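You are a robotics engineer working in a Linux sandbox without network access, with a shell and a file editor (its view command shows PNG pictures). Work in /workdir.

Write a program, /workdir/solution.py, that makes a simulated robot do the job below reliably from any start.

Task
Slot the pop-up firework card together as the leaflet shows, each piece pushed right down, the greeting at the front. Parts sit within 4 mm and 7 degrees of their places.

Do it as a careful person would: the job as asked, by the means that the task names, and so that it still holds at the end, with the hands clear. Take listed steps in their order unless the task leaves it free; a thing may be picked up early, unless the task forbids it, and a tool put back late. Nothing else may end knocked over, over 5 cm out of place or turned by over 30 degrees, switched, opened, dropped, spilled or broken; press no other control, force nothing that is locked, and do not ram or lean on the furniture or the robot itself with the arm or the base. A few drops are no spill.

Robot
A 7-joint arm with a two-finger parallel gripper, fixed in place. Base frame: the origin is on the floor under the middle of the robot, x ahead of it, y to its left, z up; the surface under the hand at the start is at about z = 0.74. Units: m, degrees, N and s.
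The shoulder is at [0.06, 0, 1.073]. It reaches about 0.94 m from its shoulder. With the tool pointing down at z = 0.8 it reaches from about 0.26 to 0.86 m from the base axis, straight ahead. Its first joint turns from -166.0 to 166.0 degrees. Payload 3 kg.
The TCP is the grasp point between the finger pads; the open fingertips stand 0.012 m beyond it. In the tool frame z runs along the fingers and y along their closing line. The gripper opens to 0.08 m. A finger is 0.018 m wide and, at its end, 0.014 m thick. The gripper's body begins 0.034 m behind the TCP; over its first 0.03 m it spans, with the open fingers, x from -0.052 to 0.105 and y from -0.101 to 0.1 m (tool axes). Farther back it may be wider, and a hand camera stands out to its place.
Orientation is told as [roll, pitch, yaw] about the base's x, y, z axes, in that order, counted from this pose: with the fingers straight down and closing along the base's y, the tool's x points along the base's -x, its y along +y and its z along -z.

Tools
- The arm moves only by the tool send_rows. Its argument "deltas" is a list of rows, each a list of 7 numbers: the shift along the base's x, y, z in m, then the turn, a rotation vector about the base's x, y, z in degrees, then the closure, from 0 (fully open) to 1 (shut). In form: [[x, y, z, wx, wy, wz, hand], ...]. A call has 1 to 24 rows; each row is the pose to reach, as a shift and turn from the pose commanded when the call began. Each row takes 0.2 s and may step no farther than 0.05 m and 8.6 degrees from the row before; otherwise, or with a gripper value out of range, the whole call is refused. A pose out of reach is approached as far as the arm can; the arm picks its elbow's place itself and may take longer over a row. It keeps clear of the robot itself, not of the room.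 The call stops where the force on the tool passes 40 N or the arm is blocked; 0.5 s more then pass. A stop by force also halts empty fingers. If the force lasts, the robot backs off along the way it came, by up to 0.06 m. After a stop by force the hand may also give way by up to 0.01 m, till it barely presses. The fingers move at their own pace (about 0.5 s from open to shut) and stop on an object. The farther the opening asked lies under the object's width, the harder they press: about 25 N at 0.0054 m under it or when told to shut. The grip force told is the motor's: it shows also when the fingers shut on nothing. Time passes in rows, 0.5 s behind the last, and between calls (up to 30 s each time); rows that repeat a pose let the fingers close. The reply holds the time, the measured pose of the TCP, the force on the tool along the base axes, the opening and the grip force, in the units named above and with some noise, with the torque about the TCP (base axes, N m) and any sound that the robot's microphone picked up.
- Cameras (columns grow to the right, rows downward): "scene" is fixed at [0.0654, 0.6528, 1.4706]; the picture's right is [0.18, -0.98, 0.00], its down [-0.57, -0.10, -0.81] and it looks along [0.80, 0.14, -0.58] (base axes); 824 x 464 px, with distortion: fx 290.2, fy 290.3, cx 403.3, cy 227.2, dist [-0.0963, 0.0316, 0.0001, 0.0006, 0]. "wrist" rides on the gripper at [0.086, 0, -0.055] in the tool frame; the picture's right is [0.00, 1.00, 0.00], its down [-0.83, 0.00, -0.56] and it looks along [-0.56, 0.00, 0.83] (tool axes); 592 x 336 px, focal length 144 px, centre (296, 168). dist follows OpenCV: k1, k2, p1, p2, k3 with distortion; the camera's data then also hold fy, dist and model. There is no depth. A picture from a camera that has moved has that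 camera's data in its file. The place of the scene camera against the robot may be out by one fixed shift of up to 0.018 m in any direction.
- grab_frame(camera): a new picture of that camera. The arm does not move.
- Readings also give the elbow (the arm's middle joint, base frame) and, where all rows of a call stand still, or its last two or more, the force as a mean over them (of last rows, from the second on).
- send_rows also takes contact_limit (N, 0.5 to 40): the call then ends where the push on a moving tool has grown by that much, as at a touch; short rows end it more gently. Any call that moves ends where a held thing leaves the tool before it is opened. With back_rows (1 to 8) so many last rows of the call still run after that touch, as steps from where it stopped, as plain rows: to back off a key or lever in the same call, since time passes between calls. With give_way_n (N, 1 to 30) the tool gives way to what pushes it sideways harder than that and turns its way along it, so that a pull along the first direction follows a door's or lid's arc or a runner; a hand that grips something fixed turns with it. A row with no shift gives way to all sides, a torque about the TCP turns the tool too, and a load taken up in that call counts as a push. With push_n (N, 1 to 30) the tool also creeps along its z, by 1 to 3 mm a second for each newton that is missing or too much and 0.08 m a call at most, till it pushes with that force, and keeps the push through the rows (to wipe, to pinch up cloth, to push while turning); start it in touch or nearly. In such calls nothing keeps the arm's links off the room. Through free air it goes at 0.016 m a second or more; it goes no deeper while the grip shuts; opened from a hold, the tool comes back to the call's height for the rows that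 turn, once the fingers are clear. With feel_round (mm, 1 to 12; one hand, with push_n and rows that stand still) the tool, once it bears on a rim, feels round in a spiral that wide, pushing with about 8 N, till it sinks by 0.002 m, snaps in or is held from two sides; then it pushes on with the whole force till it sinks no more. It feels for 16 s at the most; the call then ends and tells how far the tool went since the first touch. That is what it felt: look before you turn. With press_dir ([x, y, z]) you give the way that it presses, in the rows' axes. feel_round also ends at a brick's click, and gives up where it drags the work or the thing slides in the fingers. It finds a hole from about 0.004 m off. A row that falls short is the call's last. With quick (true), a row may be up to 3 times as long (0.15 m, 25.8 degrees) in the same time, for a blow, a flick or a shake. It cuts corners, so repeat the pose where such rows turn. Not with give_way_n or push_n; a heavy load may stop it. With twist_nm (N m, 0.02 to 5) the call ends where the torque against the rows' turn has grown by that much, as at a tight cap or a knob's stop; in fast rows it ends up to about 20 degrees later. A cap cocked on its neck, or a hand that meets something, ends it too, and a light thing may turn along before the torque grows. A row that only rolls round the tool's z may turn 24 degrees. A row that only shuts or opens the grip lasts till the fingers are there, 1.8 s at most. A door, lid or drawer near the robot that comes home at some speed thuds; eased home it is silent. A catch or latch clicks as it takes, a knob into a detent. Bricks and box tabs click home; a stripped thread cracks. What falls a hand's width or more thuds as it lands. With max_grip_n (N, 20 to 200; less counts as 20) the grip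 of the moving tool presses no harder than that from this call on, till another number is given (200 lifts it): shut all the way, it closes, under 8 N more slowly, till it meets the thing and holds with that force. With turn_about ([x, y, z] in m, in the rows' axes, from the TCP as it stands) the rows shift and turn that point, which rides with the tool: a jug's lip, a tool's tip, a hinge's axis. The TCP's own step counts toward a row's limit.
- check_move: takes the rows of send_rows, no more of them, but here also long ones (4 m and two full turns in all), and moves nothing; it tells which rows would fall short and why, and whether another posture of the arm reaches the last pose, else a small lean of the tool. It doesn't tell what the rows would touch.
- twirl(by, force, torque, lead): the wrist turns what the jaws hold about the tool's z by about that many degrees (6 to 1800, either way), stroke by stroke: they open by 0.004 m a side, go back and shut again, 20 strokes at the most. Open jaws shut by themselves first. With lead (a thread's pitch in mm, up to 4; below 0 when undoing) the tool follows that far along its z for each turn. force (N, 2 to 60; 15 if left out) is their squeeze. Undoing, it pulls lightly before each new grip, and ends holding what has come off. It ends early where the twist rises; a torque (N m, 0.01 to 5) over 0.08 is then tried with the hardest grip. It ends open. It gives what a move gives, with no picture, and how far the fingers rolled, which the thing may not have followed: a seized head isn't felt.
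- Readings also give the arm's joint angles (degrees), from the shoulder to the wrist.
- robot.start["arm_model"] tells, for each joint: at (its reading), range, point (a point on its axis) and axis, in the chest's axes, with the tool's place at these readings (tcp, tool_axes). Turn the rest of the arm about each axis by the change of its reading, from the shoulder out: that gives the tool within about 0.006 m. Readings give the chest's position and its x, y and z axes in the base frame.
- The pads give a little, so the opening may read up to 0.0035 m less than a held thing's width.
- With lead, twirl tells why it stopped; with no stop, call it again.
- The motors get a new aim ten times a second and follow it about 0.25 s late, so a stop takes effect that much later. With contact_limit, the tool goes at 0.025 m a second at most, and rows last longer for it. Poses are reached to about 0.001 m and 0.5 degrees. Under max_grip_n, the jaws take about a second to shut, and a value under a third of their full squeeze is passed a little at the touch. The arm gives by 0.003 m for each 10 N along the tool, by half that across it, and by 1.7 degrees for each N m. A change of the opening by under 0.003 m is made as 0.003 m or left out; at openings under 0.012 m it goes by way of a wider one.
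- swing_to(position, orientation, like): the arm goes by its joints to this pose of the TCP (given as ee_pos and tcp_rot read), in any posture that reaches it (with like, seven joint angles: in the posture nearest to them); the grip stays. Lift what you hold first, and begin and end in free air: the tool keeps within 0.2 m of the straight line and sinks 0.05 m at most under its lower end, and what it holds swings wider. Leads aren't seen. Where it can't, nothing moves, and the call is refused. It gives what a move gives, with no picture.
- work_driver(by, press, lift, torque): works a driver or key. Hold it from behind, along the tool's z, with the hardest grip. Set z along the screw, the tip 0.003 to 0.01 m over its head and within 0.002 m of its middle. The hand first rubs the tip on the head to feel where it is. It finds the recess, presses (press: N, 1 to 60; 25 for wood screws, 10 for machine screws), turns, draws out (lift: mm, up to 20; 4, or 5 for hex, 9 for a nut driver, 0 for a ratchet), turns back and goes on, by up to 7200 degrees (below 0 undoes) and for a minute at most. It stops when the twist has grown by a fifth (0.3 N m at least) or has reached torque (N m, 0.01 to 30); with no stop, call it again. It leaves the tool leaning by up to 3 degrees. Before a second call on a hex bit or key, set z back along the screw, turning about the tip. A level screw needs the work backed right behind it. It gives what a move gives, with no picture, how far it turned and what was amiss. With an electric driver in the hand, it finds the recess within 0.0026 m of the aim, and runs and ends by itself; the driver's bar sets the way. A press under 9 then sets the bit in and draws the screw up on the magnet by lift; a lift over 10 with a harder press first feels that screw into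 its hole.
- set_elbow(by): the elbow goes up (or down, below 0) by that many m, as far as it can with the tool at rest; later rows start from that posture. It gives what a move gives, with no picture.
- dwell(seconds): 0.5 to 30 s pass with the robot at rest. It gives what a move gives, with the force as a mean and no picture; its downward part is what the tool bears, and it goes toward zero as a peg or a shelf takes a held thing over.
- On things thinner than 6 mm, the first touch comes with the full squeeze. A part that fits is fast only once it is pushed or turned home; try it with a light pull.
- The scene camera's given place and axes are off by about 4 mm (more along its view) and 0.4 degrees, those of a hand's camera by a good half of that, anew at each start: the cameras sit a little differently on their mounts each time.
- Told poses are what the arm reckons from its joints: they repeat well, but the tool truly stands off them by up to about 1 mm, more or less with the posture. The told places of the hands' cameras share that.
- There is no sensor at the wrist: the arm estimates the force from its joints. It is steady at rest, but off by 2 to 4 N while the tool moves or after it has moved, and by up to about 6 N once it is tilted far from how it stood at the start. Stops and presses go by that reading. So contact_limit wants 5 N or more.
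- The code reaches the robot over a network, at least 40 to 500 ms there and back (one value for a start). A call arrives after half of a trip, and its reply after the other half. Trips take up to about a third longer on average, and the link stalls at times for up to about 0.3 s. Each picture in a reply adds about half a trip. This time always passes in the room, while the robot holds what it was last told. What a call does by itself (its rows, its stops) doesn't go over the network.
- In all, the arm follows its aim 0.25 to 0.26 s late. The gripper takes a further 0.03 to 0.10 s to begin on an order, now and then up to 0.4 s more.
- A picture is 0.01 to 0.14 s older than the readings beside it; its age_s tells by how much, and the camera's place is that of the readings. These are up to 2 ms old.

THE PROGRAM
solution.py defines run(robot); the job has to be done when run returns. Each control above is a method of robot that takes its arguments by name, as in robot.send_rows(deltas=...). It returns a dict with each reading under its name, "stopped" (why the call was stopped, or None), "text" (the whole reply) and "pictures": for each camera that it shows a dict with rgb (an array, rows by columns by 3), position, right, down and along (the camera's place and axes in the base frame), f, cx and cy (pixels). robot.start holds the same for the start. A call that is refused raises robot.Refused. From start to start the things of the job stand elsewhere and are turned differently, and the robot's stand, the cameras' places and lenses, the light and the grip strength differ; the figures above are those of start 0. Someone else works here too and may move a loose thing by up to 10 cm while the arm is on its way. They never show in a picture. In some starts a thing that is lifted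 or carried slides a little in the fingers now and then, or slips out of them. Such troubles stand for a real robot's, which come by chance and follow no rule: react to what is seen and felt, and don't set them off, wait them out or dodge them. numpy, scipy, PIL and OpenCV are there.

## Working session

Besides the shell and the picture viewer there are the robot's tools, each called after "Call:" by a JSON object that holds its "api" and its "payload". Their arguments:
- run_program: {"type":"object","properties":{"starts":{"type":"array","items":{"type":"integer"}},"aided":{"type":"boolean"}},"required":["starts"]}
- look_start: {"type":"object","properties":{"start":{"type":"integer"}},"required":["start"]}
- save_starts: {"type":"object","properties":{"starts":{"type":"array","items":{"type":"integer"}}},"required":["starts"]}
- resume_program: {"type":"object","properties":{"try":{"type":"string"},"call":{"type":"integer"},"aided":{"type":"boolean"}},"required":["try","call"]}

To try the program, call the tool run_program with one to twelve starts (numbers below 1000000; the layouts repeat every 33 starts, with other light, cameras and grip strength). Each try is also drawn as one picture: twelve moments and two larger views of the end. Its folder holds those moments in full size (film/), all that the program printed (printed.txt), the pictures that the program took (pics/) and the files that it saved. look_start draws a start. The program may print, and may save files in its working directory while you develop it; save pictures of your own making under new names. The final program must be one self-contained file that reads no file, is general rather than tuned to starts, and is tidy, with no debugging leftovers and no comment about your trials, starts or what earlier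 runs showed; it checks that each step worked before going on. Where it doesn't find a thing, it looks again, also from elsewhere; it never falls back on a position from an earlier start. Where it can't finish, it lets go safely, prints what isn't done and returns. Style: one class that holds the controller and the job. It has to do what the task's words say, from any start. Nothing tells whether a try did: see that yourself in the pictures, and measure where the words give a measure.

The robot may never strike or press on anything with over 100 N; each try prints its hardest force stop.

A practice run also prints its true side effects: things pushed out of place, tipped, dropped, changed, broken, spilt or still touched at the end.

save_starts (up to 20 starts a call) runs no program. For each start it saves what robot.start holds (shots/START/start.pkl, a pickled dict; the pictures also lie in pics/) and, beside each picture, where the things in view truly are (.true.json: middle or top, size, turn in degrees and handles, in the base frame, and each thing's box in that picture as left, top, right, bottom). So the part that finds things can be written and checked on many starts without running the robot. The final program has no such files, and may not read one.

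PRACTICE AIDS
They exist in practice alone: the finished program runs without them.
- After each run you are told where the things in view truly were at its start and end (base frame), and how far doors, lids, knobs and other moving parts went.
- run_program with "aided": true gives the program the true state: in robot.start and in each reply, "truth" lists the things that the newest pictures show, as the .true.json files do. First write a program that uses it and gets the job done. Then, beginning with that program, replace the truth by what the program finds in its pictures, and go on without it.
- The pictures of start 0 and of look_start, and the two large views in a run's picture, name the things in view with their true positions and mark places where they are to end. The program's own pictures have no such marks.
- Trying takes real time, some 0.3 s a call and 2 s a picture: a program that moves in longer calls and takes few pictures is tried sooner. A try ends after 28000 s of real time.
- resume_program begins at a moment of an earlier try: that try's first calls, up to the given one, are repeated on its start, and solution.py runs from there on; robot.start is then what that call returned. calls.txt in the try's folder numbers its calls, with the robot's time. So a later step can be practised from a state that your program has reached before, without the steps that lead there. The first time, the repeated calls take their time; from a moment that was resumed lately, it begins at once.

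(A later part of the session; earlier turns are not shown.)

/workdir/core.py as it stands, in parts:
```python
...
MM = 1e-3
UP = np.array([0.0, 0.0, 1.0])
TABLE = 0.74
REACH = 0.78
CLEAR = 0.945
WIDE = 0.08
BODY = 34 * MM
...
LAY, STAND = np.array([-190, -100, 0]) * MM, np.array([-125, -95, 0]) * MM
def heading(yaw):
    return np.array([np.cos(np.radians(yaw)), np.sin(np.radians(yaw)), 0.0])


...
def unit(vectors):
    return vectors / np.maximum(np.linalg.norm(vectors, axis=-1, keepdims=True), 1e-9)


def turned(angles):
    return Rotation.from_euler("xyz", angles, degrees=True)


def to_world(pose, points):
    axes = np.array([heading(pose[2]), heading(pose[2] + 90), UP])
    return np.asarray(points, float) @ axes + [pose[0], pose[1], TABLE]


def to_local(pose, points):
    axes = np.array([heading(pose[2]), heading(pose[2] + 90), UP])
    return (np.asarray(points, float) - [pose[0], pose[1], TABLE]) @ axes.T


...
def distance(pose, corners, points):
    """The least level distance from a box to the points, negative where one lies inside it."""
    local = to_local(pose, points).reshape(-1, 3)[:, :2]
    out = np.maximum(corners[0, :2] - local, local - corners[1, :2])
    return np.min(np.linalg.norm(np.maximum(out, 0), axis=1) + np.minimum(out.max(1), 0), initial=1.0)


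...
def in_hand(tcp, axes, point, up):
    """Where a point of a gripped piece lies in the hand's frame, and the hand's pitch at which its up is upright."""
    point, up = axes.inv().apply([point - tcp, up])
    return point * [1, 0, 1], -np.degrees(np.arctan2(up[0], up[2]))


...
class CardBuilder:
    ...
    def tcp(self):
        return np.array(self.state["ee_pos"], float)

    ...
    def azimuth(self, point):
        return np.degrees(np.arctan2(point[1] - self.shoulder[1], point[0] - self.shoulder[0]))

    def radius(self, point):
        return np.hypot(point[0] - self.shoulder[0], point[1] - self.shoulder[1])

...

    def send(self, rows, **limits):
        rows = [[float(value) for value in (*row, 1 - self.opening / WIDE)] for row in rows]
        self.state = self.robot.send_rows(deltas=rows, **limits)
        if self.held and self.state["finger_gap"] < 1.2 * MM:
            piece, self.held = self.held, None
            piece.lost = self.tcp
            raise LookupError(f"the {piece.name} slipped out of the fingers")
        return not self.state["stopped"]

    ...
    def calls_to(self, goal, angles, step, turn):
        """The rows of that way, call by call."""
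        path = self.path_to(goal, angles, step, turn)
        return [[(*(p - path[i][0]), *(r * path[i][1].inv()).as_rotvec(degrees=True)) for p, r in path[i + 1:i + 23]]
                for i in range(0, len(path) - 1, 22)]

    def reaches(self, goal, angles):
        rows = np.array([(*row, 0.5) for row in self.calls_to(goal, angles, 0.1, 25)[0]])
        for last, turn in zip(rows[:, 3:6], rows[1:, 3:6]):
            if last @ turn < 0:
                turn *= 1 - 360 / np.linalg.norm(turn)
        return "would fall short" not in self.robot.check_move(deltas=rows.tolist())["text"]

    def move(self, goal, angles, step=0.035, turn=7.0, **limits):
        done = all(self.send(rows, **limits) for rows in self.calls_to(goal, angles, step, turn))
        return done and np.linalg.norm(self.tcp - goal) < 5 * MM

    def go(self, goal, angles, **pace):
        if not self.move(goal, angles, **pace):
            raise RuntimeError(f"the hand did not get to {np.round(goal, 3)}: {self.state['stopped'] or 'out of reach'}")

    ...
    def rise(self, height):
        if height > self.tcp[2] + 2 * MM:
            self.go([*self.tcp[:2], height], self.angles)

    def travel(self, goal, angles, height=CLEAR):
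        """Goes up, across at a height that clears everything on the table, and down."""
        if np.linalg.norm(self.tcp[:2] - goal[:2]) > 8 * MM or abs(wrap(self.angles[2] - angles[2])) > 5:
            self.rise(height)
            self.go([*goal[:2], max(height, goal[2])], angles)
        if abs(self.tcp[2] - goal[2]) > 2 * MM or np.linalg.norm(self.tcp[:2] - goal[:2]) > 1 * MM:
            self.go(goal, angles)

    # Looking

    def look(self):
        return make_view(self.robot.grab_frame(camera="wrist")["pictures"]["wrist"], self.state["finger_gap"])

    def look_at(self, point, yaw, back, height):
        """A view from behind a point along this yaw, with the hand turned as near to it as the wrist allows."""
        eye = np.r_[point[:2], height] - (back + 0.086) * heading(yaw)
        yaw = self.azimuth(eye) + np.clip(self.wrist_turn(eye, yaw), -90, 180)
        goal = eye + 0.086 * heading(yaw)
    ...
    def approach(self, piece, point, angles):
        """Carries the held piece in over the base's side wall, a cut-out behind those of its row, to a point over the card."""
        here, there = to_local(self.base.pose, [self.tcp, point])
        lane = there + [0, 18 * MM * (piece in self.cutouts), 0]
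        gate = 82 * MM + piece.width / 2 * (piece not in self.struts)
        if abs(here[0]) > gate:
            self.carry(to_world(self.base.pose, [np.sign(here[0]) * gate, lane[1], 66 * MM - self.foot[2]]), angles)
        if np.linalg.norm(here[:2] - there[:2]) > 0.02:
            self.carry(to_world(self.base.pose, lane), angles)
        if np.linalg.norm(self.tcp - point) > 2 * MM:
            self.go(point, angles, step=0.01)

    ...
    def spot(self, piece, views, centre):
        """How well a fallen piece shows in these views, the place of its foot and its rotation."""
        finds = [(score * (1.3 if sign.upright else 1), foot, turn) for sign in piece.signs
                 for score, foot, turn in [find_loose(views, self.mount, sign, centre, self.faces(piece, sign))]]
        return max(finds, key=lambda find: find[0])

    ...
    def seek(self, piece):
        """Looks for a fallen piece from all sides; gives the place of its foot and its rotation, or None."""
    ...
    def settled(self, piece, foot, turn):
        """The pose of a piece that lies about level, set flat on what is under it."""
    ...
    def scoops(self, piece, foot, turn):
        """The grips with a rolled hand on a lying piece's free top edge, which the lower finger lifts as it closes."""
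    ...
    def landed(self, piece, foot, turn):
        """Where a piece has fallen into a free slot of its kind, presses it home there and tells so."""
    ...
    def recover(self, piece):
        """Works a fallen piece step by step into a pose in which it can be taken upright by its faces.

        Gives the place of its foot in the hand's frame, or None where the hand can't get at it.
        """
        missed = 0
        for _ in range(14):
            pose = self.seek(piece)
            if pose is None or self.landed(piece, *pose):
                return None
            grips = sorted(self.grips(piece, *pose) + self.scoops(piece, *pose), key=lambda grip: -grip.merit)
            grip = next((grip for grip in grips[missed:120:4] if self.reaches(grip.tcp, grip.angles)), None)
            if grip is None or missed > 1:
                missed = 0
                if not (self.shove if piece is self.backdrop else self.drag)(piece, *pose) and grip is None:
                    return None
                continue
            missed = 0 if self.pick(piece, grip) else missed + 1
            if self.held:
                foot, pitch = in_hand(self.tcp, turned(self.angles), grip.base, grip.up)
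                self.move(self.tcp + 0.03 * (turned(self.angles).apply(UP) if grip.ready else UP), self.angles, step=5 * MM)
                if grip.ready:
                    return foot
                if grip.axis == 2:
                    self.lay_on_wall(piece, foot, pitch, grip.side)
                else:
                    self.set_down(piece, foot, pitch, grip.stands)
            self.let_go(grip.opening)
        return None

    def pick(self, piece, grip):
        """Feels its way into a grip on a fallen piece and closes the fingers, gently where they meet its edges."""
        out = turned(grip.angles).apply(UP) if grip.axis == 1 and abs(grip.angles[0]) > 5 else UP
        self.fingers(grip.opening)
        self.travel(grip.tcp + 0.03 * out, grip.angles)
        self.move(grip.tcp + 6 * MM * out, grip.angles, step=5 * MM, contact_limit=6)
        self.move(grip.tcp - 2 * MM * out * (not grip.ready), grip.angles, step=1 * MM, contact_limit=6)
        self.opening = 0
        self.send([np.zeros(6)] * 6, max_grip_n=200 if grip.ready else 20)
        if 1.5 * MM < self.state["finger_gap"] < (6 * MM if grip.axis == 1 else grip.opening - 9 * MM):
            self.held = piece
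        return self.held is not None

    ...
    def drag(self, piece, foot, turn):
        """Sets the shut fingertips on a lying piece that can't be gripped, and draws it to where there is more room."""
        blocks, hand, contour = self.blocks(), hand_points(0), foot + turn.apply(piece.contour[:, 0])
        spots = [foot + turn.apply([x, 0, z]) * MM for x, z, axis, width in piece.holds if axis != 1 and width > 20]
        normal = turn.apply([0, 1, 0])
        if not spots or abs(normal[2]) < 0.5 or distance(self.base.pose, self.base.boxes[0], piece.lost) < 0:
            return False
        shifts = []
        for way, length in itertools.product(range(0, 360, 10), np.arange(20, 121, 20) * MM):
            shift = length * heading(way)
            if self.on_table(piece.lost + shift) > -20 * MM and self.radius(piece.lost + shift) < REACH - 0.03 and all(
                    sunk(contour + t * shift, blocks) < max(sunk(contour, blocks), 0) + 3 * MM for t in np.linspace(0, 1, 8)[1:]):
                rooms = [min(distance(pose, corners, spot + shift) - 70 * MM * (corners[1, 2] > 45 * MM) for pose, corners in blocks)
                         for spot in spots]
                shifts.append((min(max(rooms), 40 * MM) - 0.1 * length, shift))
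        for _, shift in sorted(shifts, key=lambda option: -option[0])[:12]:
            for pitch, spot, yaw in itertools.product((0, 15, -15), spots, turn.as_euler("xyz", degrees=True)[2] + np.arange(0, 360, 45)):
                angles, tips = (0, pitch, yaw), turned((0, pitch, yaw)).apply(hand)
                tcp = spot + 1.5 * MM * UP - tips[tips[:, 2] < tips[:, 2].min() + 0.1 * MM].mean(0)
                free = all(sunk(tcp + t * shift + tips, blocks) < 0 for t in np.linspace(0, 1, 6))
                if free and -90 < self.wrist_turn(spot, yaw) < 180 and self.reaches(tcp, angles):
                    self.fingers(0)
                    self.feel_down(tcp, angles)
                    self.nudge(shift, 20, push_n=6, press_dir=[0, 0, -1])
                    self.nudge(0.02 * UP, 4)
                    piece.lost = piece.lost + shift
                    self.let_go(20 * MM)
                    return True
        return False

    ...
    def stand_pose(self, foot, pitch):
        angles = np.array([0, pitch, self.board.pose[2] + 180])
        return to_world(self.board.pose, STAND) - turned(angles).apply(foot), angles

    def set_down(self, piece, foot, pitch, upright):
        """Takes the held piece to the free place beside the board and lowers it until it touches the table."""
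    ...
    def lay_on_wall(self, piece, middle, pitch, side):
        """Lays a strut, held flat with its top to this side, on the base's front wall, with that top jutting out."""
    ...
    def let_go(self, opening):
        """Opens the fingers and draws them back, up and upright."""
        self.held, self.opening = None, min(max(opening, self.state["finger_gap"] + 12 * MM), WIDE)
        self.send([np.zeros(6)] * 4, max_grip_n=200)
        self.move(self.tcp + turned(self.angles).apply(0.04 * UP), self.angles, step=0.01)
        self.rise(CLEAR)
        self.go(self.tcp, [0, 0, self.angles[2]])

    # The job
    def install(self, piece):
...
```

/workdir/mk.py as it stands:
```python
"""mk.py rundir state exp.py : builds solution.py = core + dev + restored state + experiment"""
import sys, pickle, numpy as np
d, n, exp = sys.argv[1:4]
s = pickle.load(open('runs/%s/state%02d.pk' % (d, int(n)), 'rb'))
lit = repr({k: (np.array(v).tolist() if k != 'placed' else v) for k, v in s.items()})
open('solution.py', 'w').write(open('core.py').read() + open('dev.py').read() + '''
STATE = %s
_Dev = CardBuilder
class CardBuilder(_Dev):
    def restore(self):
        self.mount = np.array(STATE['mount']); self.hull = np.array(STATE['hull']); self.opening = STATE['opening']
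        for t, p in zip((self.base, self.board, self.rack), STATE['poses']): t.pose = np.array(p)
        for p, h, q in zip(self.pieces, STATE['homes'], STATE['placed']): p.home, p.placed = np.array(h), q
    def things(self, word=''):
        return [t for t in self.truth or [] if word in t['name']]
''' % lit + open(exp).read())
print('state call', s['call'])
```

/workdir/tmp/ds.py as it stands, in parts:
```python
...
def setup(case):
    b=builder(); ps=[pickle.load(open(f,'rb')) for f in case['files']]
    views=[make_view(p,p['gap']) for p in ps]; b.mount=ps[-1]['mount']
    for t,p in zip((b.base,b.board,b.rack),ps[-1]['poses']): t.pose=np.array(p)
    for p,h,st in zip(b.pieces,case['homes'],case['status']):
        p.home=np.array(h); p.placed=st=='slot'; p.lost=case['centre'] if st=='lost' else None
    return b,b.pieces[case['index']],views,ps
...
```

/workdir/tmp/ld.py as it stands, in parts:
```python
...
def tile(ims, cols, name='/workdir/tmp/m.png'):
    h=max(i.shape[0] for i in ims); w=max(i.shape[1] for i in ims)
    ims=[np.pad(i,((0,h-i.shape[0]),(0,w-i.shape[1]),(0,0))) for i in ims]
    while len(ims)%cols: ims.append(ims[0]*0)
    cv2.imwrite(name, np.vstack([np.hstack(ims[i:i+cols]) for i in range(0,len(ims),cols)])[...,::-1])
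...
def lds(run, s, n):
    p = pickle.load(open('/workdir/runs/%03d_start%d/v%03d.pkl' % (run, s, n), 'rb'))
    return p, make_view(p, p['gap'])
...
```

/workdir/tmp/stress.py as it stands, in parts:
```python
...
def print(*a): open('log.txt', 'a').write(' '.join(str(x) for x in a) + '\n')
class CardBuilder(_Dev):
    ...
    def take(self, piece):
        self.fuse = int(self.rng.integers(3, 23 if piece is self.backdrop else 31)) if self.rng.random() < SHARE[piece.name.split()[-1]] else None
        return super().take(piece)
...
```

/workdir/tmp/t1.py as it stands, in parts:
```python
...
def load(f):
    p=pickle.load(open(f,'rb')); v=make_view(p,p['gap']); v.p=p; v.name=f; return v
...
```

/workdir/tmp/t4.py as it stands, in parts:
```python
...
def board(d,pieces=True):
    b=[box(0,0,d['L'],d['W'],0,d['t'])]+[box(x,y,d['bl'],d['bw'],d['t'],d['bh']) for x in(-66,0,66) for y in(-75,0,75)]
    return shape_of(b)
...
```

```bash
cd /workdir; python3 - <<'E'
s=open('core.py').read()
def rep(a,b,n=1):
    global s
    assert s.count(a)==n,(a,s.count(a))
    s=s.replace(a,b)
rep('''    def send(self, rows, **limits):''','''    def stretch(self, point, angles):
        """How far the wrist is from the shoulder in this pose, as a share of the straight arm's length."""
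        along = turned(angles).apply(-UP)
        wrist = flange = point - 0.207 * along - self.shoulder
        for _ in range(8):
            span = np.linalg.norm(wrist)
            slope = np.arcsin(wrist[2] / span) - np.arccos(min((span ** 2 + 0.0476) / (0.7856 * span), 1)) - 0.21
            forearm = np.cos(slope) * unit(wrist * [1, 1, 0]) + np.sin(slope) * UP
            wrist = flange - 0.088 * unit(forearm - (forearm @ along) * along)
        return np.linalg.norm(wrist) / 0.72

    def send(self, rows, **limits):''')
old=s[s.index("    def reaches(self, goal, angles):"):s.index("    def move(self, goal")]
rep(old,'''    def reaches(self, goal, angles):
        """Whether the arm can travel to a pose without being stretched straight."""
        rows = [(*row[:2], CLEAR - self.tcp[2], *row[3:], 0.5) for row in self.calls_to(goal, angles, 0.1, 25)[0]]
        rows = np.array(rows + [(*(goal - self.tcp), *rows[-1][3:])])
        for last, turn in zip(rows[:, 3:6], rows[1:, 3:6]):
            if last @ turn < 0:
                turn *= 1 - 360 / np.linalg.norm(turn)
        return self.stretch(goal, angles) < 0.987 and "would fall short" not in self.robot.check_move(deltas=rows.tolist())["text"]

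''')
rep('''    # Looking
''','''    def unwind(self):
        """Turns the hand upright, and swings the arm back to its plain posture if it has twisted."""
        upright = self.move(self.tcp, [0, 0, self.angles[2]])
        if not upright or np.abs(self.state["joint angles"])[[2, 4]].max() > 45:
            self.move([*self.tcp[:2], 1.1], self.angles)
            yaw = float(self.azimuth(self.tcp))
            self.state = self.robot.swing_to(position=(self.shoulder + 0.5 * heading(yaw) + 0.05 * UP).tolist(),
                                             orientation=[0, 0, yaw], like=[yaw, -10, 0, 125, 0, 65, 0])

    # Looking
''')
rep('''        self.rise(CLEAR)
        self.go(self.tcp, [0, 0, self.angles[2]])
''','''        self.move([*self.tcp[:2], max(CLEAR, self.tcp[2])], self.angles)
        self.unwind()
''')
rep('''        angles = np.array([0, pitch, self.board.pose[2] + 180])
        return to_world(self.board.pose, STAND) - turned(angles).apply(foot), angles
''','''        """The hand's pose that stands a piece up beside the board, turned as far as the arm's length needs."""
        place = to_world(self.board.pose, STAND)
        for turn in range(180, 241, 20):
            angles = np.array([0, pitch, self.board.pose[2] + turn])
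            if self.stretch(place, angles) < 0.96:
                break
        return place - turned(angles).apply(foot), angles
''')
rep("gate = 82 * MM + piece.width / 2 * (piece not in self.struts)","gate = 82 * MM + (22 * MM if piece in self.struts else piece.width / 2)")
rep('''        normal = turn.apply([0, 1, 0])
        if not spots or abs(normal[2]) < 0.5 or distance(self.base.pose, self.base.boxes[0], piece.lost) < 0:
            return False
        shifts = []
        for way, length in itertools.product(range(0, 360, 10), np.arange(20, 121, 20) * MM):
''','''        normal, ways, lengths = turn.apply([0, 1, 0]), range(0, 360, 10), np.arange(20, 121, 20) * MM
        if distance(self.base.pose, self.base.boxes[0], piece.lost) < 0:
            return False
        if abs(normal[2]) < 0.5:
            spots = [contour[np.argmax(contour[:, 2] - 0.1 * np.linalg.norm(contour - piece.lost, axis=1))]]
            if piece in self.struts:
                ways, lengths = np.degrees(np.arctan2(normal[1], normal[0])) + [90, -90], lengths[:4]
        shifts = []
        for way, length in itertools.product(ways, lengths):
''')
old=s[s.index("        missed = 0\n        for _ in range(14):"):s.index("    def pick(self, piece, grip):")]
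rep(old,'''        missed = 0
        for _ in range(14):
            pose = self.seek(piece)
            if pose is None or self.landed(piece, *pose):
                return None
            grips = sorted(self.grips(piece, *pose) + self.scoops(piece, *pose), key=lambda grip: -grip.merit)
            grips = [grip for grip in grips if self.stretch(grip.tcp, grip.angles) < STRETCH]
            grip = next((grip for grip in grips[missed:120:4] if self.reaches(grip.tcp, grip.angles)), None)
            if grip is None or missed > 1:
                missed = 0
                if not (self.shove if piece is self.backdrop else self.drag)(piece, *pose) and grip is None:
                    return None
                continue
            missed = 0 if self.pick(piece, grip) else missed + 1
            if self.held:
                foot, pitch = in_hand(self.tcp, turned(self.angles), grip.base, grip.up)
                self.move(self.tcp + 0.03 * (turned(self.angles).apply(UP) if grip.ready else UP), self.angles, step=5 * MM)
                if grip.ready:
                    return foot
                if grip.axis == 2:
                    self.lay_on_wall(piece, foot, pitch, grip.side)
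                else:
                    self.set_down(piece, foot, pitch, grip.stands)
            self.let_go(grip.opening)
        return None

''')
rep("< 0.987 and","< STRETCH and")
rep("REACH = 0.78\n","REACH = 0.78\nSTRETCH = 0.987\n")
rep('''        self.travel(grip.tcp + 0.03 * out, grip.angles)
        self.move(grip.tcp + 6 * MM * out''','''        try:
            self.travel(grip.tcp + 0.03 * out, grip.angles)
        except RuntimeError:
            return False
        self.move(grip.tcp + 6 * MM * out''')
open('core.py','w').write(s)
E
cat tmp/e16.py; python3 - <<'E'
import pickle,glob
for d in ('058_start44','058_start42','058_start43'):
    print(d,[(f[-5:-3],pickle.load(open(f,'rb'))['call']) for f in sorted(glob.glob('/workdir/runs/%s/state*.pk'%d))])
E
```

```text
    def build(self):
        self.restore()
        p = self.struts[2]; p.lost = self.tcp; self.install(p); print('FINAL placed', p.placed)
        self.install(self.cutouts[0])
058_start44 [('00', 51), ('01', 83), ('02', 124), ('03', 181), ('04', 214), ('05', 247), ('06', 289), ('07', 321), ('08', 354), ('09', 397), ('10', 453), ('11', 526)]
058_start42 [('00', 86), ('01', 116), ('02', 149), ('04', 240), ('05', 273), ('07', 343), ('08', 375), ('10', 532), ('11', 785)]
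058_start43 [('00', 51), ('01', 110), ('02', 143), ('03', 175), ('04', 208), ('05', 242), ('06', 283), ('07', 316), ('08', 348), ('09', 389), ('10', 438)]
```

```bash
cd /workdir; cat > tmp/e17.py <<'E'
    def build(self):
        self.restore(); print('FINAL joints', self.state['joint angles'])
        p = self.pieces[10]; p.lost = np.array([0.237, 0.534, 0.755]); self.let_go(0.02); print('FINAL joints', self.state['joint angles'], self.tcp, self.angles)
        self.install(p); print('FINAL placed', p.placed)
E
python3 mk.py 058_start44 11 tmp/e17.py
```

```text
state call 526
```

Call:
{"api": "resume_program", "payload": {"try": "058_start44", "call": 526, "aided": true}}

```text
start 44: the program ran to its end; ended at 908 s after 99 calls; force stops 0; side effects: none; picture: runs/059_start44/film.png
truly, at the start (base frame, m): pop-up card base middle [0.609, 0.26, 0.765], turned -128.0 degrees; slotted card strut middle [0.703, 0.114, 0.763], turned 33.0 degrees; slotted card strut middle [0.735, 0.063, 0.763], turned 33.0 degrees; slotted card strut middle [0.768, 0.013, 0.763], turned 33.0 degrees; short firework cut-out middle [0.368, 0.396, 0.781], turned -42.0 degrees; short firework cut-out middle [0.417, 0.351, 0.781], turned -42.0 degrees; short firework cut-out middle [0.319, 0.44, 0.781], turned -42.0 degrees; medium firework cut-out middle [0.467, 0.407, 0.794], turned -42.0 degrees; medium firework cut-out middle [0.369, 0.496, 0.794], turned -42.0 degrees; medium firework cut-out middle [0.418, 0.451, 0.794], turned -42.0 degrees; tall firework cut-out middle [0.421, 0.553, 0.807], turned -42.0 degrees; tall firework cut-out middle [0.519, 0.464, 0.807], turned -42.0 degrees; tall firework cut-out middle [0.47, 0.508, 0.807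], turned -42.0 degrees; night sky backdrop middle [0.838, 0.129, 0.818], turned -57.0 degrees; cut-out board middle [0.418, 0.451, 0.751], turned -42.0 degrees; strut board middle [0.769, 0.085, 0.751], turned -57.0 degrees
truly, at the end (base frame, m): pop-up card base middle [0.613, 0.263, 0.765], turned -42.0 degrees; slotted card strut middle [0.583, 0.29, 0.776], turned 48.0 degrees; slotted card strut middle [0.642, 0.236, 0.776], turned 48.0 degrees; slotted card strut middle [0.612, 0.263, 0.776], turned 48.0 degrees; short firework cut-out middle [0.557, 0.261, 0.798], turned -42.0 degrees; short firework cut-out middle [0.586, 0.234, 0.798], turned -42.0 degrees; short firework cut-out middle [0.614, 0.209, 0.798], turned -42.0 degrees; medium firework cut-out middle [0.573, 0.278, 0.811], turned -42.0 degrees; medium firework cut-out middle [0.602, 0.252, 0.811], turned -42.0 degrees; medium firework cut-out middle [0.632, 0.225, 0.811], turned -42.0 degrees; tall firework cut-out middle [0.589, 0.297, 0.824], turned -42.0 degrees; tall firework cut-out middle [0.619, 0.271, 0.824], turned -42.0 degrees; tall firework cut-out middle [0.47, 0.508, 0.807], turned -42.0 degrees; night sky backdrop middle [0.838, 0.13, 0.818], turned -57.0 degrees; pop-up card leaflet middle [0.831, 0.462, 0.873], turned -52.0 degrees; strut board middle [0.769, 0.085, 0.751], turned -57.0 degrees
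FINAL joints [70.5, 18.0, 14.9, 114.8, 146.8, -32.8, -209.1]
FINAL joints [70.5, -10.2, 3.6, 122.3, 0.9, 68.0, -0.9] [0.195 0.481 1.123] [ 0.2  0.1 74.6]
FINAL placed True
```

```bash
cd /workdir; sed -i "s/SHARE\[piece.name.split()\[-1\]\]/SHARE.get(piece.name.split()[0], 0.4)/; s/^SHARE = .*/SHARE = {'short': 0.15, 'medium': 0.5, 'tall': 0.6, 'backdrop': 1}/" tmp/stress.py; tail -3 tmp/stress.py; cat core.py dev.py tmp/stress.py > solution.py
```

```text
    def run(self):
        self.rng = np.random.default_rng(int(abs(self.tcp[0] * 1e4)) + int(self.robot.start['pictures']['wrist']['rgb'].sum() % 1000)); super().run()
SHARE = {'short': 0.15, 'medium': 0.5, 'tall': 0.6, 'backdrop': 1}
```

Call:
{"api": "run_program", "payload": {"starts": [47,48,49,50,51,52], "aided": true}}

```text
start 47: the program ran to its end; ended at 1313 s after 833 calls; force stops 0; side effects: none; picture: runs/060_start47/film.png
truly, at the start (base frame, m): pop-up card base middle [0.71, 0.281, 0.765], turned -113.0 degrees; slotted card strut middle [0.786, 0.137, 0.763], turned 47.0 degrees; slotted card strut middle [0.83, 0.097, 0.763], turned 47.0 degrees; slotted card strut middle [0.874, 0.056, 0.763], turned 47.0 degrees; short firework cut-out middle [0.405, 0.431, 0.781], turned -46.0 degrees; short firework cut-out middle [0.451, 0.383, 0.781], turned -46.0 degrees; short firework cut-out middle [0.359, 0.478, 0.781], turned -46.0 degrees; medium firework cut-out middle [0.505, 0.436, 0.794], turned -46.0 degrees; medium firework cut-out middle [0.413, 0.53, 0.794], turned -46.0 degrees; medium firework cut-out middle [0.459, 0.483, 0.794], turned -46.0 degrees; tall firework cut-out middle [0.468, 0.584, 0.807], turned -46.0 degrees; tall firework cut-out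 middle [0.56, 0.489, 0.807], turned -46.0 degrees; tall firework cut-out middle [0.514, 0.536, 0.807], turned -46.0 degrees; night sky backdrop middle [0.914, 0.186, 0.818], turned -43.0 degrees; yellow baby t-shirt middle [0.249, 0.76, 0.748], its own corners (two of the hem, then the upper outer ends) [[0.143, 0.731, 0.742], [0.148, 0.725, 0.755], [0.153, 0.831, 0.745], [0.158, 0.844, 0.749]], the middle of its top edge [0.25, 0.651, 0.761], 32% lying open; cut-out board middle [0.459, 0.483, 0.751], turned -46.0 degrees
truly, at the end (base frame, m): pop-up card base middle [0.691, 0.31, 0.765], turned -45.0 degrees; slotted card strut middle [0.663, 0.339, 0.776], turned 46.0 degrees; slotted card strut middle [0.691, 0.311, 0.776], turned 45.0 degrees; slotted card strut middle [0.72, 0.282, 0.776], turned 45.0 degrees; short firework cut-out middle [0.636, 0.311, 0.798], turned -44.0 degrees; short firework cut-out middle [0.664, 0.283, 0.798], turned -45.0 degrees; short firework cut-out middle [0.692, 0.255, 0.798], turned 135.0 degrees; medium firework cut-out middle [0.557, 0.437, 0.75], turned -46.0 degrees; medium firework cut-out middle [0.68, 0.301, 0.811], turned 135.0 degrees; medium firework cut-out middle [0.709, 0.271, 0.811], turned -45.0 degrees; tall firework cut-out middle [0.67, 0.345, 0.824], turned -44.0 degrees; tall firework cut-out middle [0.698, 0.317, 0.824], turned -45.0 degrees; tall firework cut-out middle [0.726, 0.289, 0.824], turned 135.0 degrees; night sky backdrop middle [0.715, 0.335, 0.835], turned -45.0 degrees; pop-up card leaflet middle [0.788, 0.534, 0.873], turned -47.0 degrees; strut board middle [0.859, 0.125, 0.751], turned -42.0 degrees

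start 48: the program ran to its end; ended at 1717 s after 1052 calls; force stops 0; side effects: none; picture: runs/060_start48/film.png
truly, at the start (base frame, m): pop-up card base middle [0.577, 0.272, 0.765], turned 80.0 degrees; slotted card strut middle [0.719, 0.174, 0.763], turned 48.0 degrees; slotted card strut middle [0.764, 0.134, 0.763], turned 48.0 degrees; slotted card strut middle [0.809, 0.094, 0.763], turned 48.0 degrees; short firework cut-out middle [0.381, 0.456, 0.781], turned -47.0 degrees; short firework cut-out middle [0.426, 0.408, 0.781], turned -47.0 degrees; short firework cut-out middle [0.336, 0.504, 0.781], turned -47.0 degrees; medium firework cut-out middle [0.481, 0.46, 0.794], turned -47.0 degrees; medium firework cut-out middle [0.39, 0.556, 0.794], turned -47.0 degrees; medium firework cut-out middle [0.436, 0.508, 0.794], turned -47.0 degrees; tall firework cut-out middle [0.446, 0.609, 0.807], turned -47.0 degrees; tall firework cut-out middle [0.537, 0.513, 0.807], turned -47.0 degrees; tall firework cut-out middle [0.491, 0.561, 0.807], turned -47.0 degrees; night sky backdrop middle [0.846, 0.225, 0.818], turned -42.0 degrees
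truly, at the end (base frame, m): pop-up card base middle [0.634, 0.263, 0.765], turned -44.0 degrees; slotted card strut middle [0.606, 0.291, 0.776], turned 46.0 degrees; slotted card strut middle [0.634, 0.264, 0.776], turned 46.0 degrees; slotted card strut middle [0.663, 0.236, 0.776], turned 46.0 degrees; short firework cut-out middle [0.579, 0.263, 0.798], turned -44.0 degrees; short firework cut-out middle [0.607, 0.236, 0.798], turned -44.0 degrees; short firework cut-out middle [0.636, 0.208, 0.798], turned -44.0 degrees; medium firework cut-out middle [0.598, 0.284, 0.811], turned -44.0 degrees; medium firework cut-out middle [0.623, 0.253, 0.811], turned 136.0 degrees; medium firework cut-out middle [0.653, 0.224, 0.811], turned -44.0 degrees; tall firework cut-out middle [0.612, 0.298, 0.824], turned 136.0 degrees; tall firework cut-out middle [0.641, 0.27, 0.824], turned -44.0 degrees; tall firework cut-out middle [0.67, 0.242, 0.824], turned 136.0 degrees; night sky backdrop middle [0.77, 0.186, 0.764], turned -42.0 degrees; strut board middle [0.79, 0.165, 0.751], turned -41.0 degrees; cut-out board middle [0.434, 0.507, 0.751], turned -46.0 degrees

start 49: the program ran to its end; ended at 1196 s after 852 calls; force stops 0; side effects: none; picture: runs/060_start49/film.png
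truly, at the start (base frame, m): pop-up card base middle [0.58, 0.392, 0.765], turned 37.0 degrees; slotted card strut middle [0.694, 0.229, 0.763], turned 45.0 degrees; slotted card strut middle [0.736, 0.187, 0.763], turned 45.0 degrees; slotted card strut middle [0.778, 0.144, 0.763], turned 45.0 degrees; short firework cut-out middle [0.332, 0.495, 0.781], turned -45.0 degrees; short firework cut-out middle [0.379, 0.448, 0.781], turned -45.0 degrees; short firework cut-out middle [0.286, 0.542, 0.781], turned -45.0 degrees; medium firework cut-out middle [0.432, 0.501, 0.794], turned -45.0 degrees; medium firework cut-out middle [0.339, 0.595, 0.794], turned -45.0 degrees; medium firework cut-out middle [0.385, 0.548, 0.794], turned -45.0 degrees; tall firework cut-out middle [0.393, 0.649, 0.807], turned -45.0 degrees; tall firework cut-out middle [0.486, 0.556, 0.807], turned -45.0 degrees; tall firework cut-out middle [0.44, 0.602, 0.807], turned -45.0 degrees; night sky backdrop middle [0.823, 0.273, 0.818], turned -45.0 degrees
truly, at the end (base frame, m): pop-up card base middle [0.586, 0.391, 0.765], turned -48.0 degrees; slotted card strut middle [0.559, 0.421, 0.776], turned 42.0 degrees; slotted card strut middle [0.586, 0.391, 0.776], turned 42.0 degrees; slotted card strut middle [0.612, 0.361, 0.776], turned 42.0 degrees; short firework cut-out middle [0.53, 0.395, 0.798], turned -48.0 degrees; short firework cut-out middle [0.557, 0.365, 0.798], turned -48.0 degrees; short firework cut-out middle [0.583, 0.335, 0.798], turned -48.0 degrees; medium firework cut-out middle [0.547, 0.415, 0.811], turned -48.0 degrees; medium firework cut-out middle [0.574, 0.381, 0.811], turned -48.0 degrees; medium firework cut-out middle [0.601, 0.351, 0.811],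 turned 132.0 degrees; tall firework cut-out middle [0.566, 0.428, 0.824], turned -48.0 degrees; tall firework cut-out middle [0.593, 0.397, 0.824], turned -48.0 degrees; tall firework cut-out middle [0.622, 0.37, 0.824], turned -48.0 degrees; night sky backdrop middle [0.743, 0.238, 0.764], turned -45.0 degrees; cut-out board middle [0.386, 0.549, 0.751], turned -46.0 degrees; strut board middle [0.762, 0.214, 0.751], turned -45.0 degrees

start 50: the program ran to its end; ended at 1218 s after 752 calls; force stops 0; side effects: none; picture: runs/060_start50/film.png
truly, at the start (base frame, m): pop-up card base middle [0.473, 0.362, 0.765], turned 152.0 degrees; slotted card strut middle [0.655, 0.213, 0.763], turned 63.0 degrees; slotted card strut middle [0.708, 0.185, 0.763], turned 63.0 degrees; slotted card strut middle [0.761, 0.157, 0.763], turned 63.0 degrees; short firework cut-out middle [0.295, 0.535, 0.781], turned -38.0 degrees; short firework cut-out middle [0.347, 0.494, 0.781], turned -38.0 degrees; short firework cut-out middle [0.244, 0.576, 0.781], turned -38.0 degrees; medium firework cut-out middle [0.394, 0.553, 0.794], turned -38.0 degrees; medium firework cut-out middle [0.29, 0.635, 0.794], turned -38.0 degrees; medium firework cut-out middle [0.342, 0.594, 0.794], turned -38.0 degrees; tall firework cut-out middle [0.337, 0.695, 0.807], turned -38.0 degrees; tall firework cut-out middle [0.441, 0.614, 0.807], turned -38.0 degrees; tall firework cut-out middle [0.389, 0.654, 0.807], turned -38.0 degrees; night sky backdrop middle [0.764, 0.294, 0.818], turned -27.0 degrees; cut-out board middle [0.342, 0.594, 0.751], turned -38.0 degrees
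truly, at the end (base frame, m): pop-up card base middle [0.473, 0.365, 0.765], turned -38.0 degrees; slotted card strut middle [0.442, 0.39, 0.776], turned 52.0 degrees; slotted card strut middle [0.474, 0.365, 0.776], turned 52.0 degrees; slotted card strut middle [0.505, 0.34, 0.776], turned 52.0 degrees; short firework cut-out middle [0.418, 0.359, 0.798], turned -38.0 degrees; short firework cut-out middle [0.449, 0.334, 0.798], turned -38.0 degrees; short firework cut-out middle [0.481, 0.31, 0.798], turned -38.0 degrees; medium firework cut-out middle [0.433, 0.377, 0.811], turned -38.0 degrees; medium firework cut-out middle [0.464, 0.352, 0.811], turned -38.0 degrees; medium firework cut-out middle [0.495, 0.328, 0.811], turned -38.0 degrees; tall firework cut-out middle [0.45, 0.4, 0.824], turned -38.0 degrees; tall firework cut-out middle [0.479, 0.372, 0.824], turned -38.0 degrees; tall firework cut-out middle [0.511, 0.347, 0.824], turned -38.0 degrees; night sky backdrop middle [0.498, 0.396, 0.835], turned -38.0 degrees; cut-out board middle [0.342, 0.594, 0.751], turned -38.0 degrees; strut board middle [0.726, 0.22, 0.751], turned -27.0 degrees

start 51: the program ran to its end; ended at 900 s after 592 calls; force stops 0; side effects: none; picture: runs/060_start51/film.png
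truly, at the start (base frame, m): pop-up card base middle [0.637, 0.406, 0.765], turned 88.0 degrees; slotted card strut middle [0.71, 0.231, 0.763], turned 48.0 degrees; slotted card strut middle [0.755, 0.191, 0.763], turned 48.0 degrees; slotted card strut middle [0.8, 0.151, 0.763], turned 48.0 degrees; short firework cut-out middle [0.356, 0.543, 0.781], turned -45.0 degrees; short firework cut-out middle [0.403, 0.496, 0.781], turned -45.0 degrees; short firework cut-out middle [0.31, 0.589, 0.781], turned -45.0 degrees; medium firework cut-out middle [0.456, 0.549, 0.794], turned -45.0 degrees; medium firework cut-out middle [0.363, 0.642, 0.794], turned -45.0 degrees; medium firework cut-out middle [0.409, 0.596, 0.794], turned -45.0 degrees; tall firework cut-out middle [0.417, 0.697, 0.807], turned -45.0 degrees; tall firework cut-out middle [0.51, 0.603, 0.807], turned -45.0 degrees; tall firework cut-out middle [0.464, 0.65, 0.807], turned -45.0 degrees; night sky backdrop middle [0.837, 0.283, 0.818], turned -42.0 degrees; cut-out board middle [0.409, 0.596, 0.751], turned -45.0 degrees
truly, at the end (base frame, m): pop-up card base middle [0.637, 0.41, 0.765], turned -47.0 degrees; slotted card strut middle [0.61, 0.439, 0.776], turned 43.0 degrees; slotted card strut middle [0.637, 0.41, 0.776], turned 43.0 degrees; slotted card strut middle [0.665, 0.381, 0.776], turned 43.0 degrees; short firework cut-out middle [0.581, 0.412, 0.798], turned -47.0 degrees; short firework cut-out middle [0.609, 0.383, 0.798], turned -47.0 degrees; short firework cut-out middle [0.636, 0.354, 0.798], turned -47.0 degrees; medium firework cut-out middle [0.598, 0.429, 0.811], turned -47.0 degrees; medium firework cut-out middle [0.626, 0.399, 0.811], turned -47.0 degrees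; medium firework cut-out middle [0.651, 0.372, 0.811], turned -47.0 degrees; tall firework cut-out middle [0.616, 0.446, 0.824], turned -47.0 degrees; tall firework cut-out middle [0.644, 0.417, 0.824], turned -47.0 degrees; tall firework cut-out middle [0.671, 0.387, 0.824], turned -47.0 degrees; night sky backdrop middle [0.666, 0.437, 0.835], turned -47.0 degrees; strut board middle [0.78, 0.221, 0.751], turned -41.0 degrees; pop-up card leaflet middle [0.876, 0.563, 0.873], turned -52.0 degrees

start 52: the program ran to its end; ended at 2673 s after 1417 calls; force stops 0; side effects: none; picture: runs/060_start52/film.png
truly, at the start (base frame, m): pop-up card base middle [0.565, 0.304, 0.765], turned -125.0 degrees; slotted card strut middle [0.738, 0.15, 0.763], turned 52.0 degrees; slotted card strut middle [0.785, 0.114, 0.763], turned 52.0 degrees; slotted card strut middle [0.832, 0.077, 0.763], turned 52.0 degrees; short firework cut-out middle [0.368, 0.47, 0.781], turned -45.0 degrees; short firework cut-out middle [0.415, 0.423, 0.781], turned -45.0 degrees; short firework cut-out middle [0.322, 0.517, 0.781], turned -45.0 degrees; medium firework cut-out middle [0.468, 0.476, 0.794], turned -45.0 degrees; medium firework cut-out middle [0.375, 0.57, 0.794], turned -45.0 degrees; medium firework cut-out middle [0.421, 0.523, 0.794], turned -45.0 degrees; tall firework cut-out middle [0.429, 0.624, 0.807], turned -45.0 degrees; tall firework cut-out middle [0.522, 0.53, 0.807], turned -45.0 degrees; tall firework cut-out middle [0.476, 0.577, 0.807], turned -45.0 degrees; night sky backdrop middle [0.86, 0.21, 0.818], turned -38.0 degrees
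truly, at the end (base frame, m): pop-up card base middle [0.567, 0.306, 0.765], turned -45.0 degrees; slotted card strut middle [0.539, 0.335, 0.776], turned 45.0 degrees; slotted card strut middle [0.567, 0.307, 0.776], turned 45.0 degrees; slotted card strut middle [0.596, 0.278, 0.776], turned 45.0 degrees; short firework cut-out middle [0.512, 0.307, 0.798], turned -44.0 degrees; short firework cut-out middle [0.54, 0.28, 0.798], turned -45.0 degrees; short firework cut-out middle [0.568, 0.251, 0.798], turned -45.0 degrees; medium firework cut-out middle [0.528, 0.324, 0.811], turned -45.0 degrees; medium firework cut-out middle [0.556, 0.296, 0.811], turned -45.0 degrees; medium firework cut-out middle [0.584, 0.268, 0.811], turned -45.0 degrees; tall firework cut-out middle [0.546, 0.341, 0.824], turned 135.0 degrees; tall firework cut-out middle [0.574, 0.314, 0.824], turned 135.0 degrees; tall firework cut-out middle [0.602, 0.285, 0.824], turned -45.0 degrees; night sky backdrop middle [0.595, 0.334, 0.835], turned 135.0 degrees
```

```bash
cd /workdir; python3 tmp/ss.py 060
```

```text
== 060_start47
  DROP short teal c261 v38 [-266 -132 99] > v49[-328 -168 8] r-1 t99 > grip w35 0,0 ok > [-475 -121 1] r0 t90 > grip w35 0,-20S ok > [-414 -144 33] r-1 t1 > grip w3 0,-1R ok
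  DROP medium yellow c432 v68 [-155 -30 136] > v73[-184 -1 10] r0 t90 > drag False [0 0 0]
  DROP medium teal c462 v75 [-1 6 176] > v80[-17 6 52] r0 t1 > grip w3 0,0RS ok > [-184 -2 10] r0 t90 > drag False [0 0 0] > [-184 -2 10] r0 t90 > drag False [0 0 0]
  ! ERROR a fallen piece could not be picked up
  ! FAILED medium yellow > X
  DROP tall yellow c695 v115 [-100 32 176] > v120[-126 25 59] r0 t0 > grip w3 0,0RS ok
  FINAL -40,1/0 0,0/0 41,-1/0 | +0,+1/0 -0,+0/0 -0,-0/0 -1,-2/4 +1,-3/5 +1,-3/5 +1,-4/5 +0,-4/5 bd +0,-5/5
== 060_start48
  DROP left strut c62 v17 [-40 1 98] > v28[14 51 50] r0 t0 > grip w3 0,0R ok
  slip at c166 take right strut [525 -16 70] > v42[227 -18 23] r0 t0 > grip w3 0,0R ok
  DROP medium teal c371 v63 [-1 -12 176] > v68[-3 -22 74] r6 t49 > grip w3 25,-9RS ok > X > X
  DROP tall teal c501 v82 [-377 116 152] > v87[-428 118 27] r-75 t104 > grip w3 0,9 ok > [-505 -17 16] r85 t86 > grip w3 0,-20S ok > [-440 -53 59] r0 t0 > grip w3 0,0RS ok
  DROP tall yellow c677 v106 [-7 31 198] > v117[-143 31 14] r-85 t86 > grip w3 0,-20S ok > [-443 -54 58] r0 t0 > grip w3 0,0RS ok
  DROP backdrop c815 v132 [142 40 195] > v137[162 -17 24] r0 t89 > shove False [0 0 0] > seek v176 NOT FOUND [array([162., -18., 24])] > seek v215 NOT FOUND [array([162., -18., 24])]
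  ! ERROR a fallen piece could not be picked up
  ! FAILED backdrop
  FINAL -40,1/0 -1,0/0 40,0/0 | +0,+1/0 -1,+1/0 -1,+0/0 -1,+3/5 -1,-2/5 +1,-2/5 -0,-3/5 +0,-3/5 +1,-4/5
== 060_start49
  DROP middle strut c95 v20 [76 0 96] > v25[105 -0 14] r0 t0 > grip w3 0,0R ok
  DROP medium yellow c295 v44 [-162 -60 124] > v49[-183 -60 54] r0 t0 > grip w3 0,0RS ok
  DROP medium pink c390 v56 [39 6 175] > v61[-16 7 51] r2 t2 > grip w35 0,1S ok > [-330 -143 18] r20 t86 > grip w35 -21,-18S ok > [-377 -147 45] r0 t0 > grip w3 0,0RS ok > X
  DROP tall yellow c614 v87 [39 31 209] > v92[24 32 59] r-76 t78 > grip w3 8,-9S ok > [-373 -143 58] r0 t0 > grip w3 0,0RS ok
  DROP backdrop c741 v108 [157 44 191] > v119[205 -16 24] r0 t90 > shove False [0 0 0] > [205 -17 24] r0 t89 > shove False [0 0 0] > [205 -16 24] r0 t90 > shove False [0 0 0]
  ! ERROR a fallen piece could not be picked up
  ! FAILED backdrop
  FINAL -39,1/0 1,1/0 41,0/0 | +1,+1/0 +1,+1/0 +1,-0/0 -3,+1/5 +0,-2/5 +1,-2/5 +0,-3/5 +1,-3/5 +1,+0/0
== 060_start50
  DROP left strut c78 v19 [103 1 95] > v24[129 -1 14] r0 t0 > grip w3 0,0R ok
  DROP right strut c166 v31 [314 10 70] > v36[342 15 23] r0 t0 > grip w3 0,0R ok
  DROP short teal c294 v46 [-30 -21 134] > v57[-96 -21 33] r2 t2 > grip w3 0,-2R ok
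  DROP medium teal c405 v67 [-99 6 150] > v72[-112 21 45] r1 t1 > grip w3 0,-1RS ok
  DROP medium pink c465 v76 [-99 6 150] > v81[-117 29 46] r1 t1 > grip w3 0,-1RS ok
  DROP backdrop c636 v100 [208 82 182] > v111[250 33 24] r0 t90 > shove True [5 106 0] > [236 137 21] r1 t74 > scoop w68 -37,0R ok > X
  FINAL -39,1/0 1,1/0 41,0/0 | +1,+1/0 +0,+0/0 +0,+1/0 +1,-2/5 +1,-2/5 +0,-2/5 +1,+1/0 +1,-3/5 +1,-4/5 bd +1,+1/0
== 060_start51
  DROP medium yellow c283 v38 [-41 -12 175] > v43[-37 -15 70] r6 t54 > scoop w68 -27,0R ok
  FINAL -40,1/0 0,1/0 40,1/0 | -0,+0/0 +0,+1/0 -0,+1/0 -1,-1/5 +0,-2/5 -3,-2/7 -1,-3/5 -0,-2/5 -0,-3/5 bd +0,+1/0
== 060_start52
  DROP middle strut c93 v20 [223 14 71] > v25[251 18 23] r0 t0 > grip w3 0,0R ok
  DROP medium pink c353 v50 [-258 47 125] > v55[-252 85 47] r6 t61 > grip w22 6,0 ok > [-447 -27 1] r0 t89 > grip w7 0,-19S ok > [-382 -48 46] r0 t0 > grip w3 0,0RS ok
  DROP tall teal c518 v74 [-41 15 210] > v79[-41 -2 91] r3 t32 > grip w3 25,-3RS ok
  DROP tall pink c581 v84 [-190 106 151] > v95[-179 45 26] r-4 t104 > grip w7 -4,0 ok > [-447 -10 1] r0 t90 > grip w7 0,-20S ok > [-358 -45 15] r20 t82 > grip w7 0,-9S ok > [-338 -1 10] r0 t90 > grip w22 0,0 ok > [-447 -7 1] r0 t90 > grip w7 0,-20S ok ...13 > grip w3 0,0RS ok
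  DROP tall yellow c895 v135 [-100 32 176] > v146[-143 -10 8] r-10 t85 > drag True [-16 -58 0] > [-158 -59 11] r-4 t99 > grip w7 0,0 ok > [-448 -7 1] r0 t90 > grip w7 0,-19S ok > [-326 -49 10] r0 t90 > grip w22 0,-9 ok > [-447 -6 1] r0 t90 > grip w7 0,-19S ok ...17 > grip w3 0,0RS ok
  DROP backdrop c1320 v203 [53 40 224] > v214[137 40 97] r22 t22 > grip w3 0,22RS ok
  FINAL -40,0/0 0,0/0 41,0/0 | +1,-0/0 -1,+1/0 -0,-0/0 -0,-3/5 -0,-3/5 -1,-3/5 +1,-4/5 -0,-3/5 -0,-4/5 bd +0,-0/0
```

```bash
cd /workdir/tmp; python3 - <<'E'
from ld import *
ims=[]
for n in (20,21,22,23,24,25):
    p,v=lds(60,52,n); ims.append(p['rgb'][:300,96:496].copy())
for n in (209,210,211,212,213,214):
    p,v=lds(60,52,n); ims.append(p['rgb'][:300,96:496].copy())
tile(ims,4)
E
```

```text
(no output)
```

View /workdir/tmp/m.png

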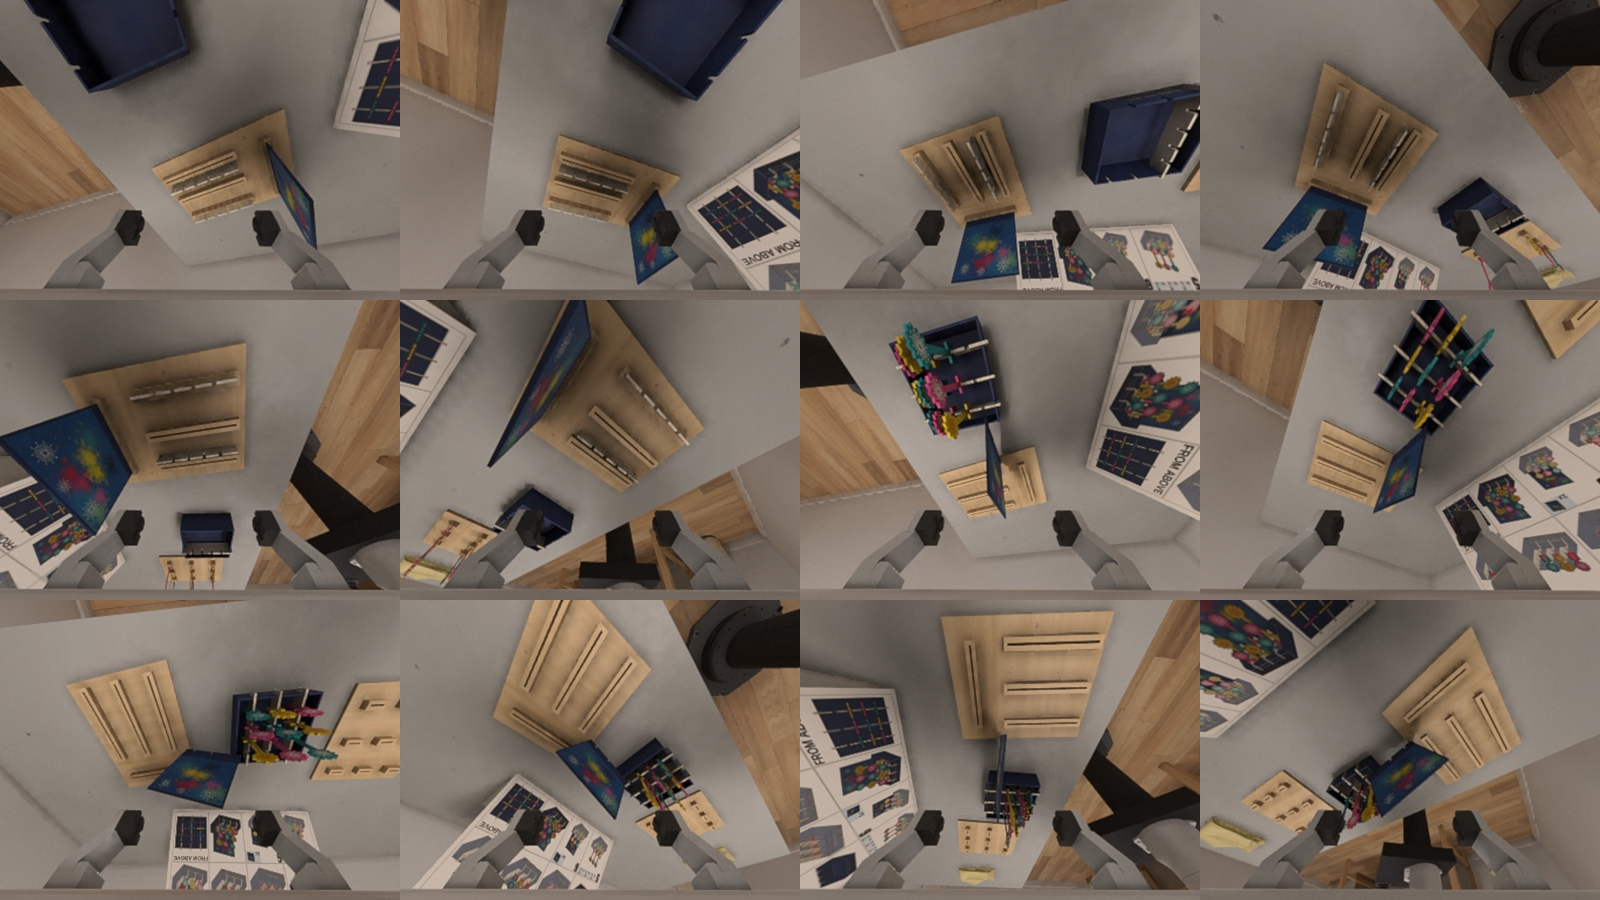

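```bash
cd /workdir/tmp; python3 ds.py; cat > d1.py <<'E'
from ds import *
cases=pickle.load(open('cases.pk','rb')); ims=[]
for c in cases:
    if c['name'][:3] in ('060','058') and (c['index']==12 or '47 v068' in c['name']):
        b,piece,views,ps=setup(c); score,foot,turn=b.spot(piece,views,c['centre']); foot,turn=b.settled(piece,foot,turn)
        h=piece.holder.pose
        print(c['name'],round(score,2),'foot',(to_local(h,foot)*1e3).round(),'top',(to_local(h,foot+turn.apply(piece.height*UP))*1e3).round(),'true mid',(to_local(h,c['truth']['centre'])*1e3).round(),'base',(to_local(h,np.r_[b.base.pose[:2],0])*1e3).round()[:2],'r',b.radius(foot).round(3))
        if score>0.25: ims.append(ps[2]['rgb'][:300,96:496].copy())
tile(ims,4)
E
python3 d1.py
```

```text
263 Counter({('cut', np.False_): 149, ('strut', np.False_): 66, ('backd', np.False_): 38, ('backd', np.True_): 6, ('strut', np.True_): 2, ('cut', np.True_): 2})
058_start45 v094 backdrop 0.36 foot [-192.  -41.   51.] top [-77.  33.  33.] true mid [-135.   -4.   41.] base [-252.   16.] r 0.564
058_start46 v141 backdrop 0.36 foot [-13.  64.  24.] top [-10. -74.  24.] true mid [-13.  -5.  24.] base [-192.  -77.] r 0.752
058_start46 v147 backdrop 0.48 foot [-18. 171.   3.] top [-16.  38.  41.] true mid [-17. 104.  21.] base [-192.  -76.] r 0.853
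060_start47 v068 medium yellow 0.61 foot [102.  -7.  10.] top [102.  82.  10.] true mid [102.  37.  10.] base [286.  42.] r 0.617
060_start48 v132 backdrop 0.33 foot [-30. -65.  24.] top [-28.  73.  24.] true mid [-29.   2.  24.] base [-190.   28.] r 0.64
060_start49 v108 backdrop 0.41 foot [-31. -64.  24.] top [-30.  74.  24.] true mid [-29.   2.  24.] base [-235.   28.] r 0.627
060_start50 v100 backdrop 0.34 foot [-36.  68.  24.] top [-42. -69.  24.] true mid [-39.  -2.  24.] base [-291.   13.] r 0.728
060_start50 v112 backdrop 0.43 foot [-30. 171.   3.] top [-36.  38.  40.] true mid [-32. 104.  21.] base [-290.   13.] r 0.813
060_start52 v203 backdrop 0.47 foot [-143.   48.   32.] top [-91.  42. 160.] true mid [-118.   44.   96.] base [-258.   21.] r 0.666
```

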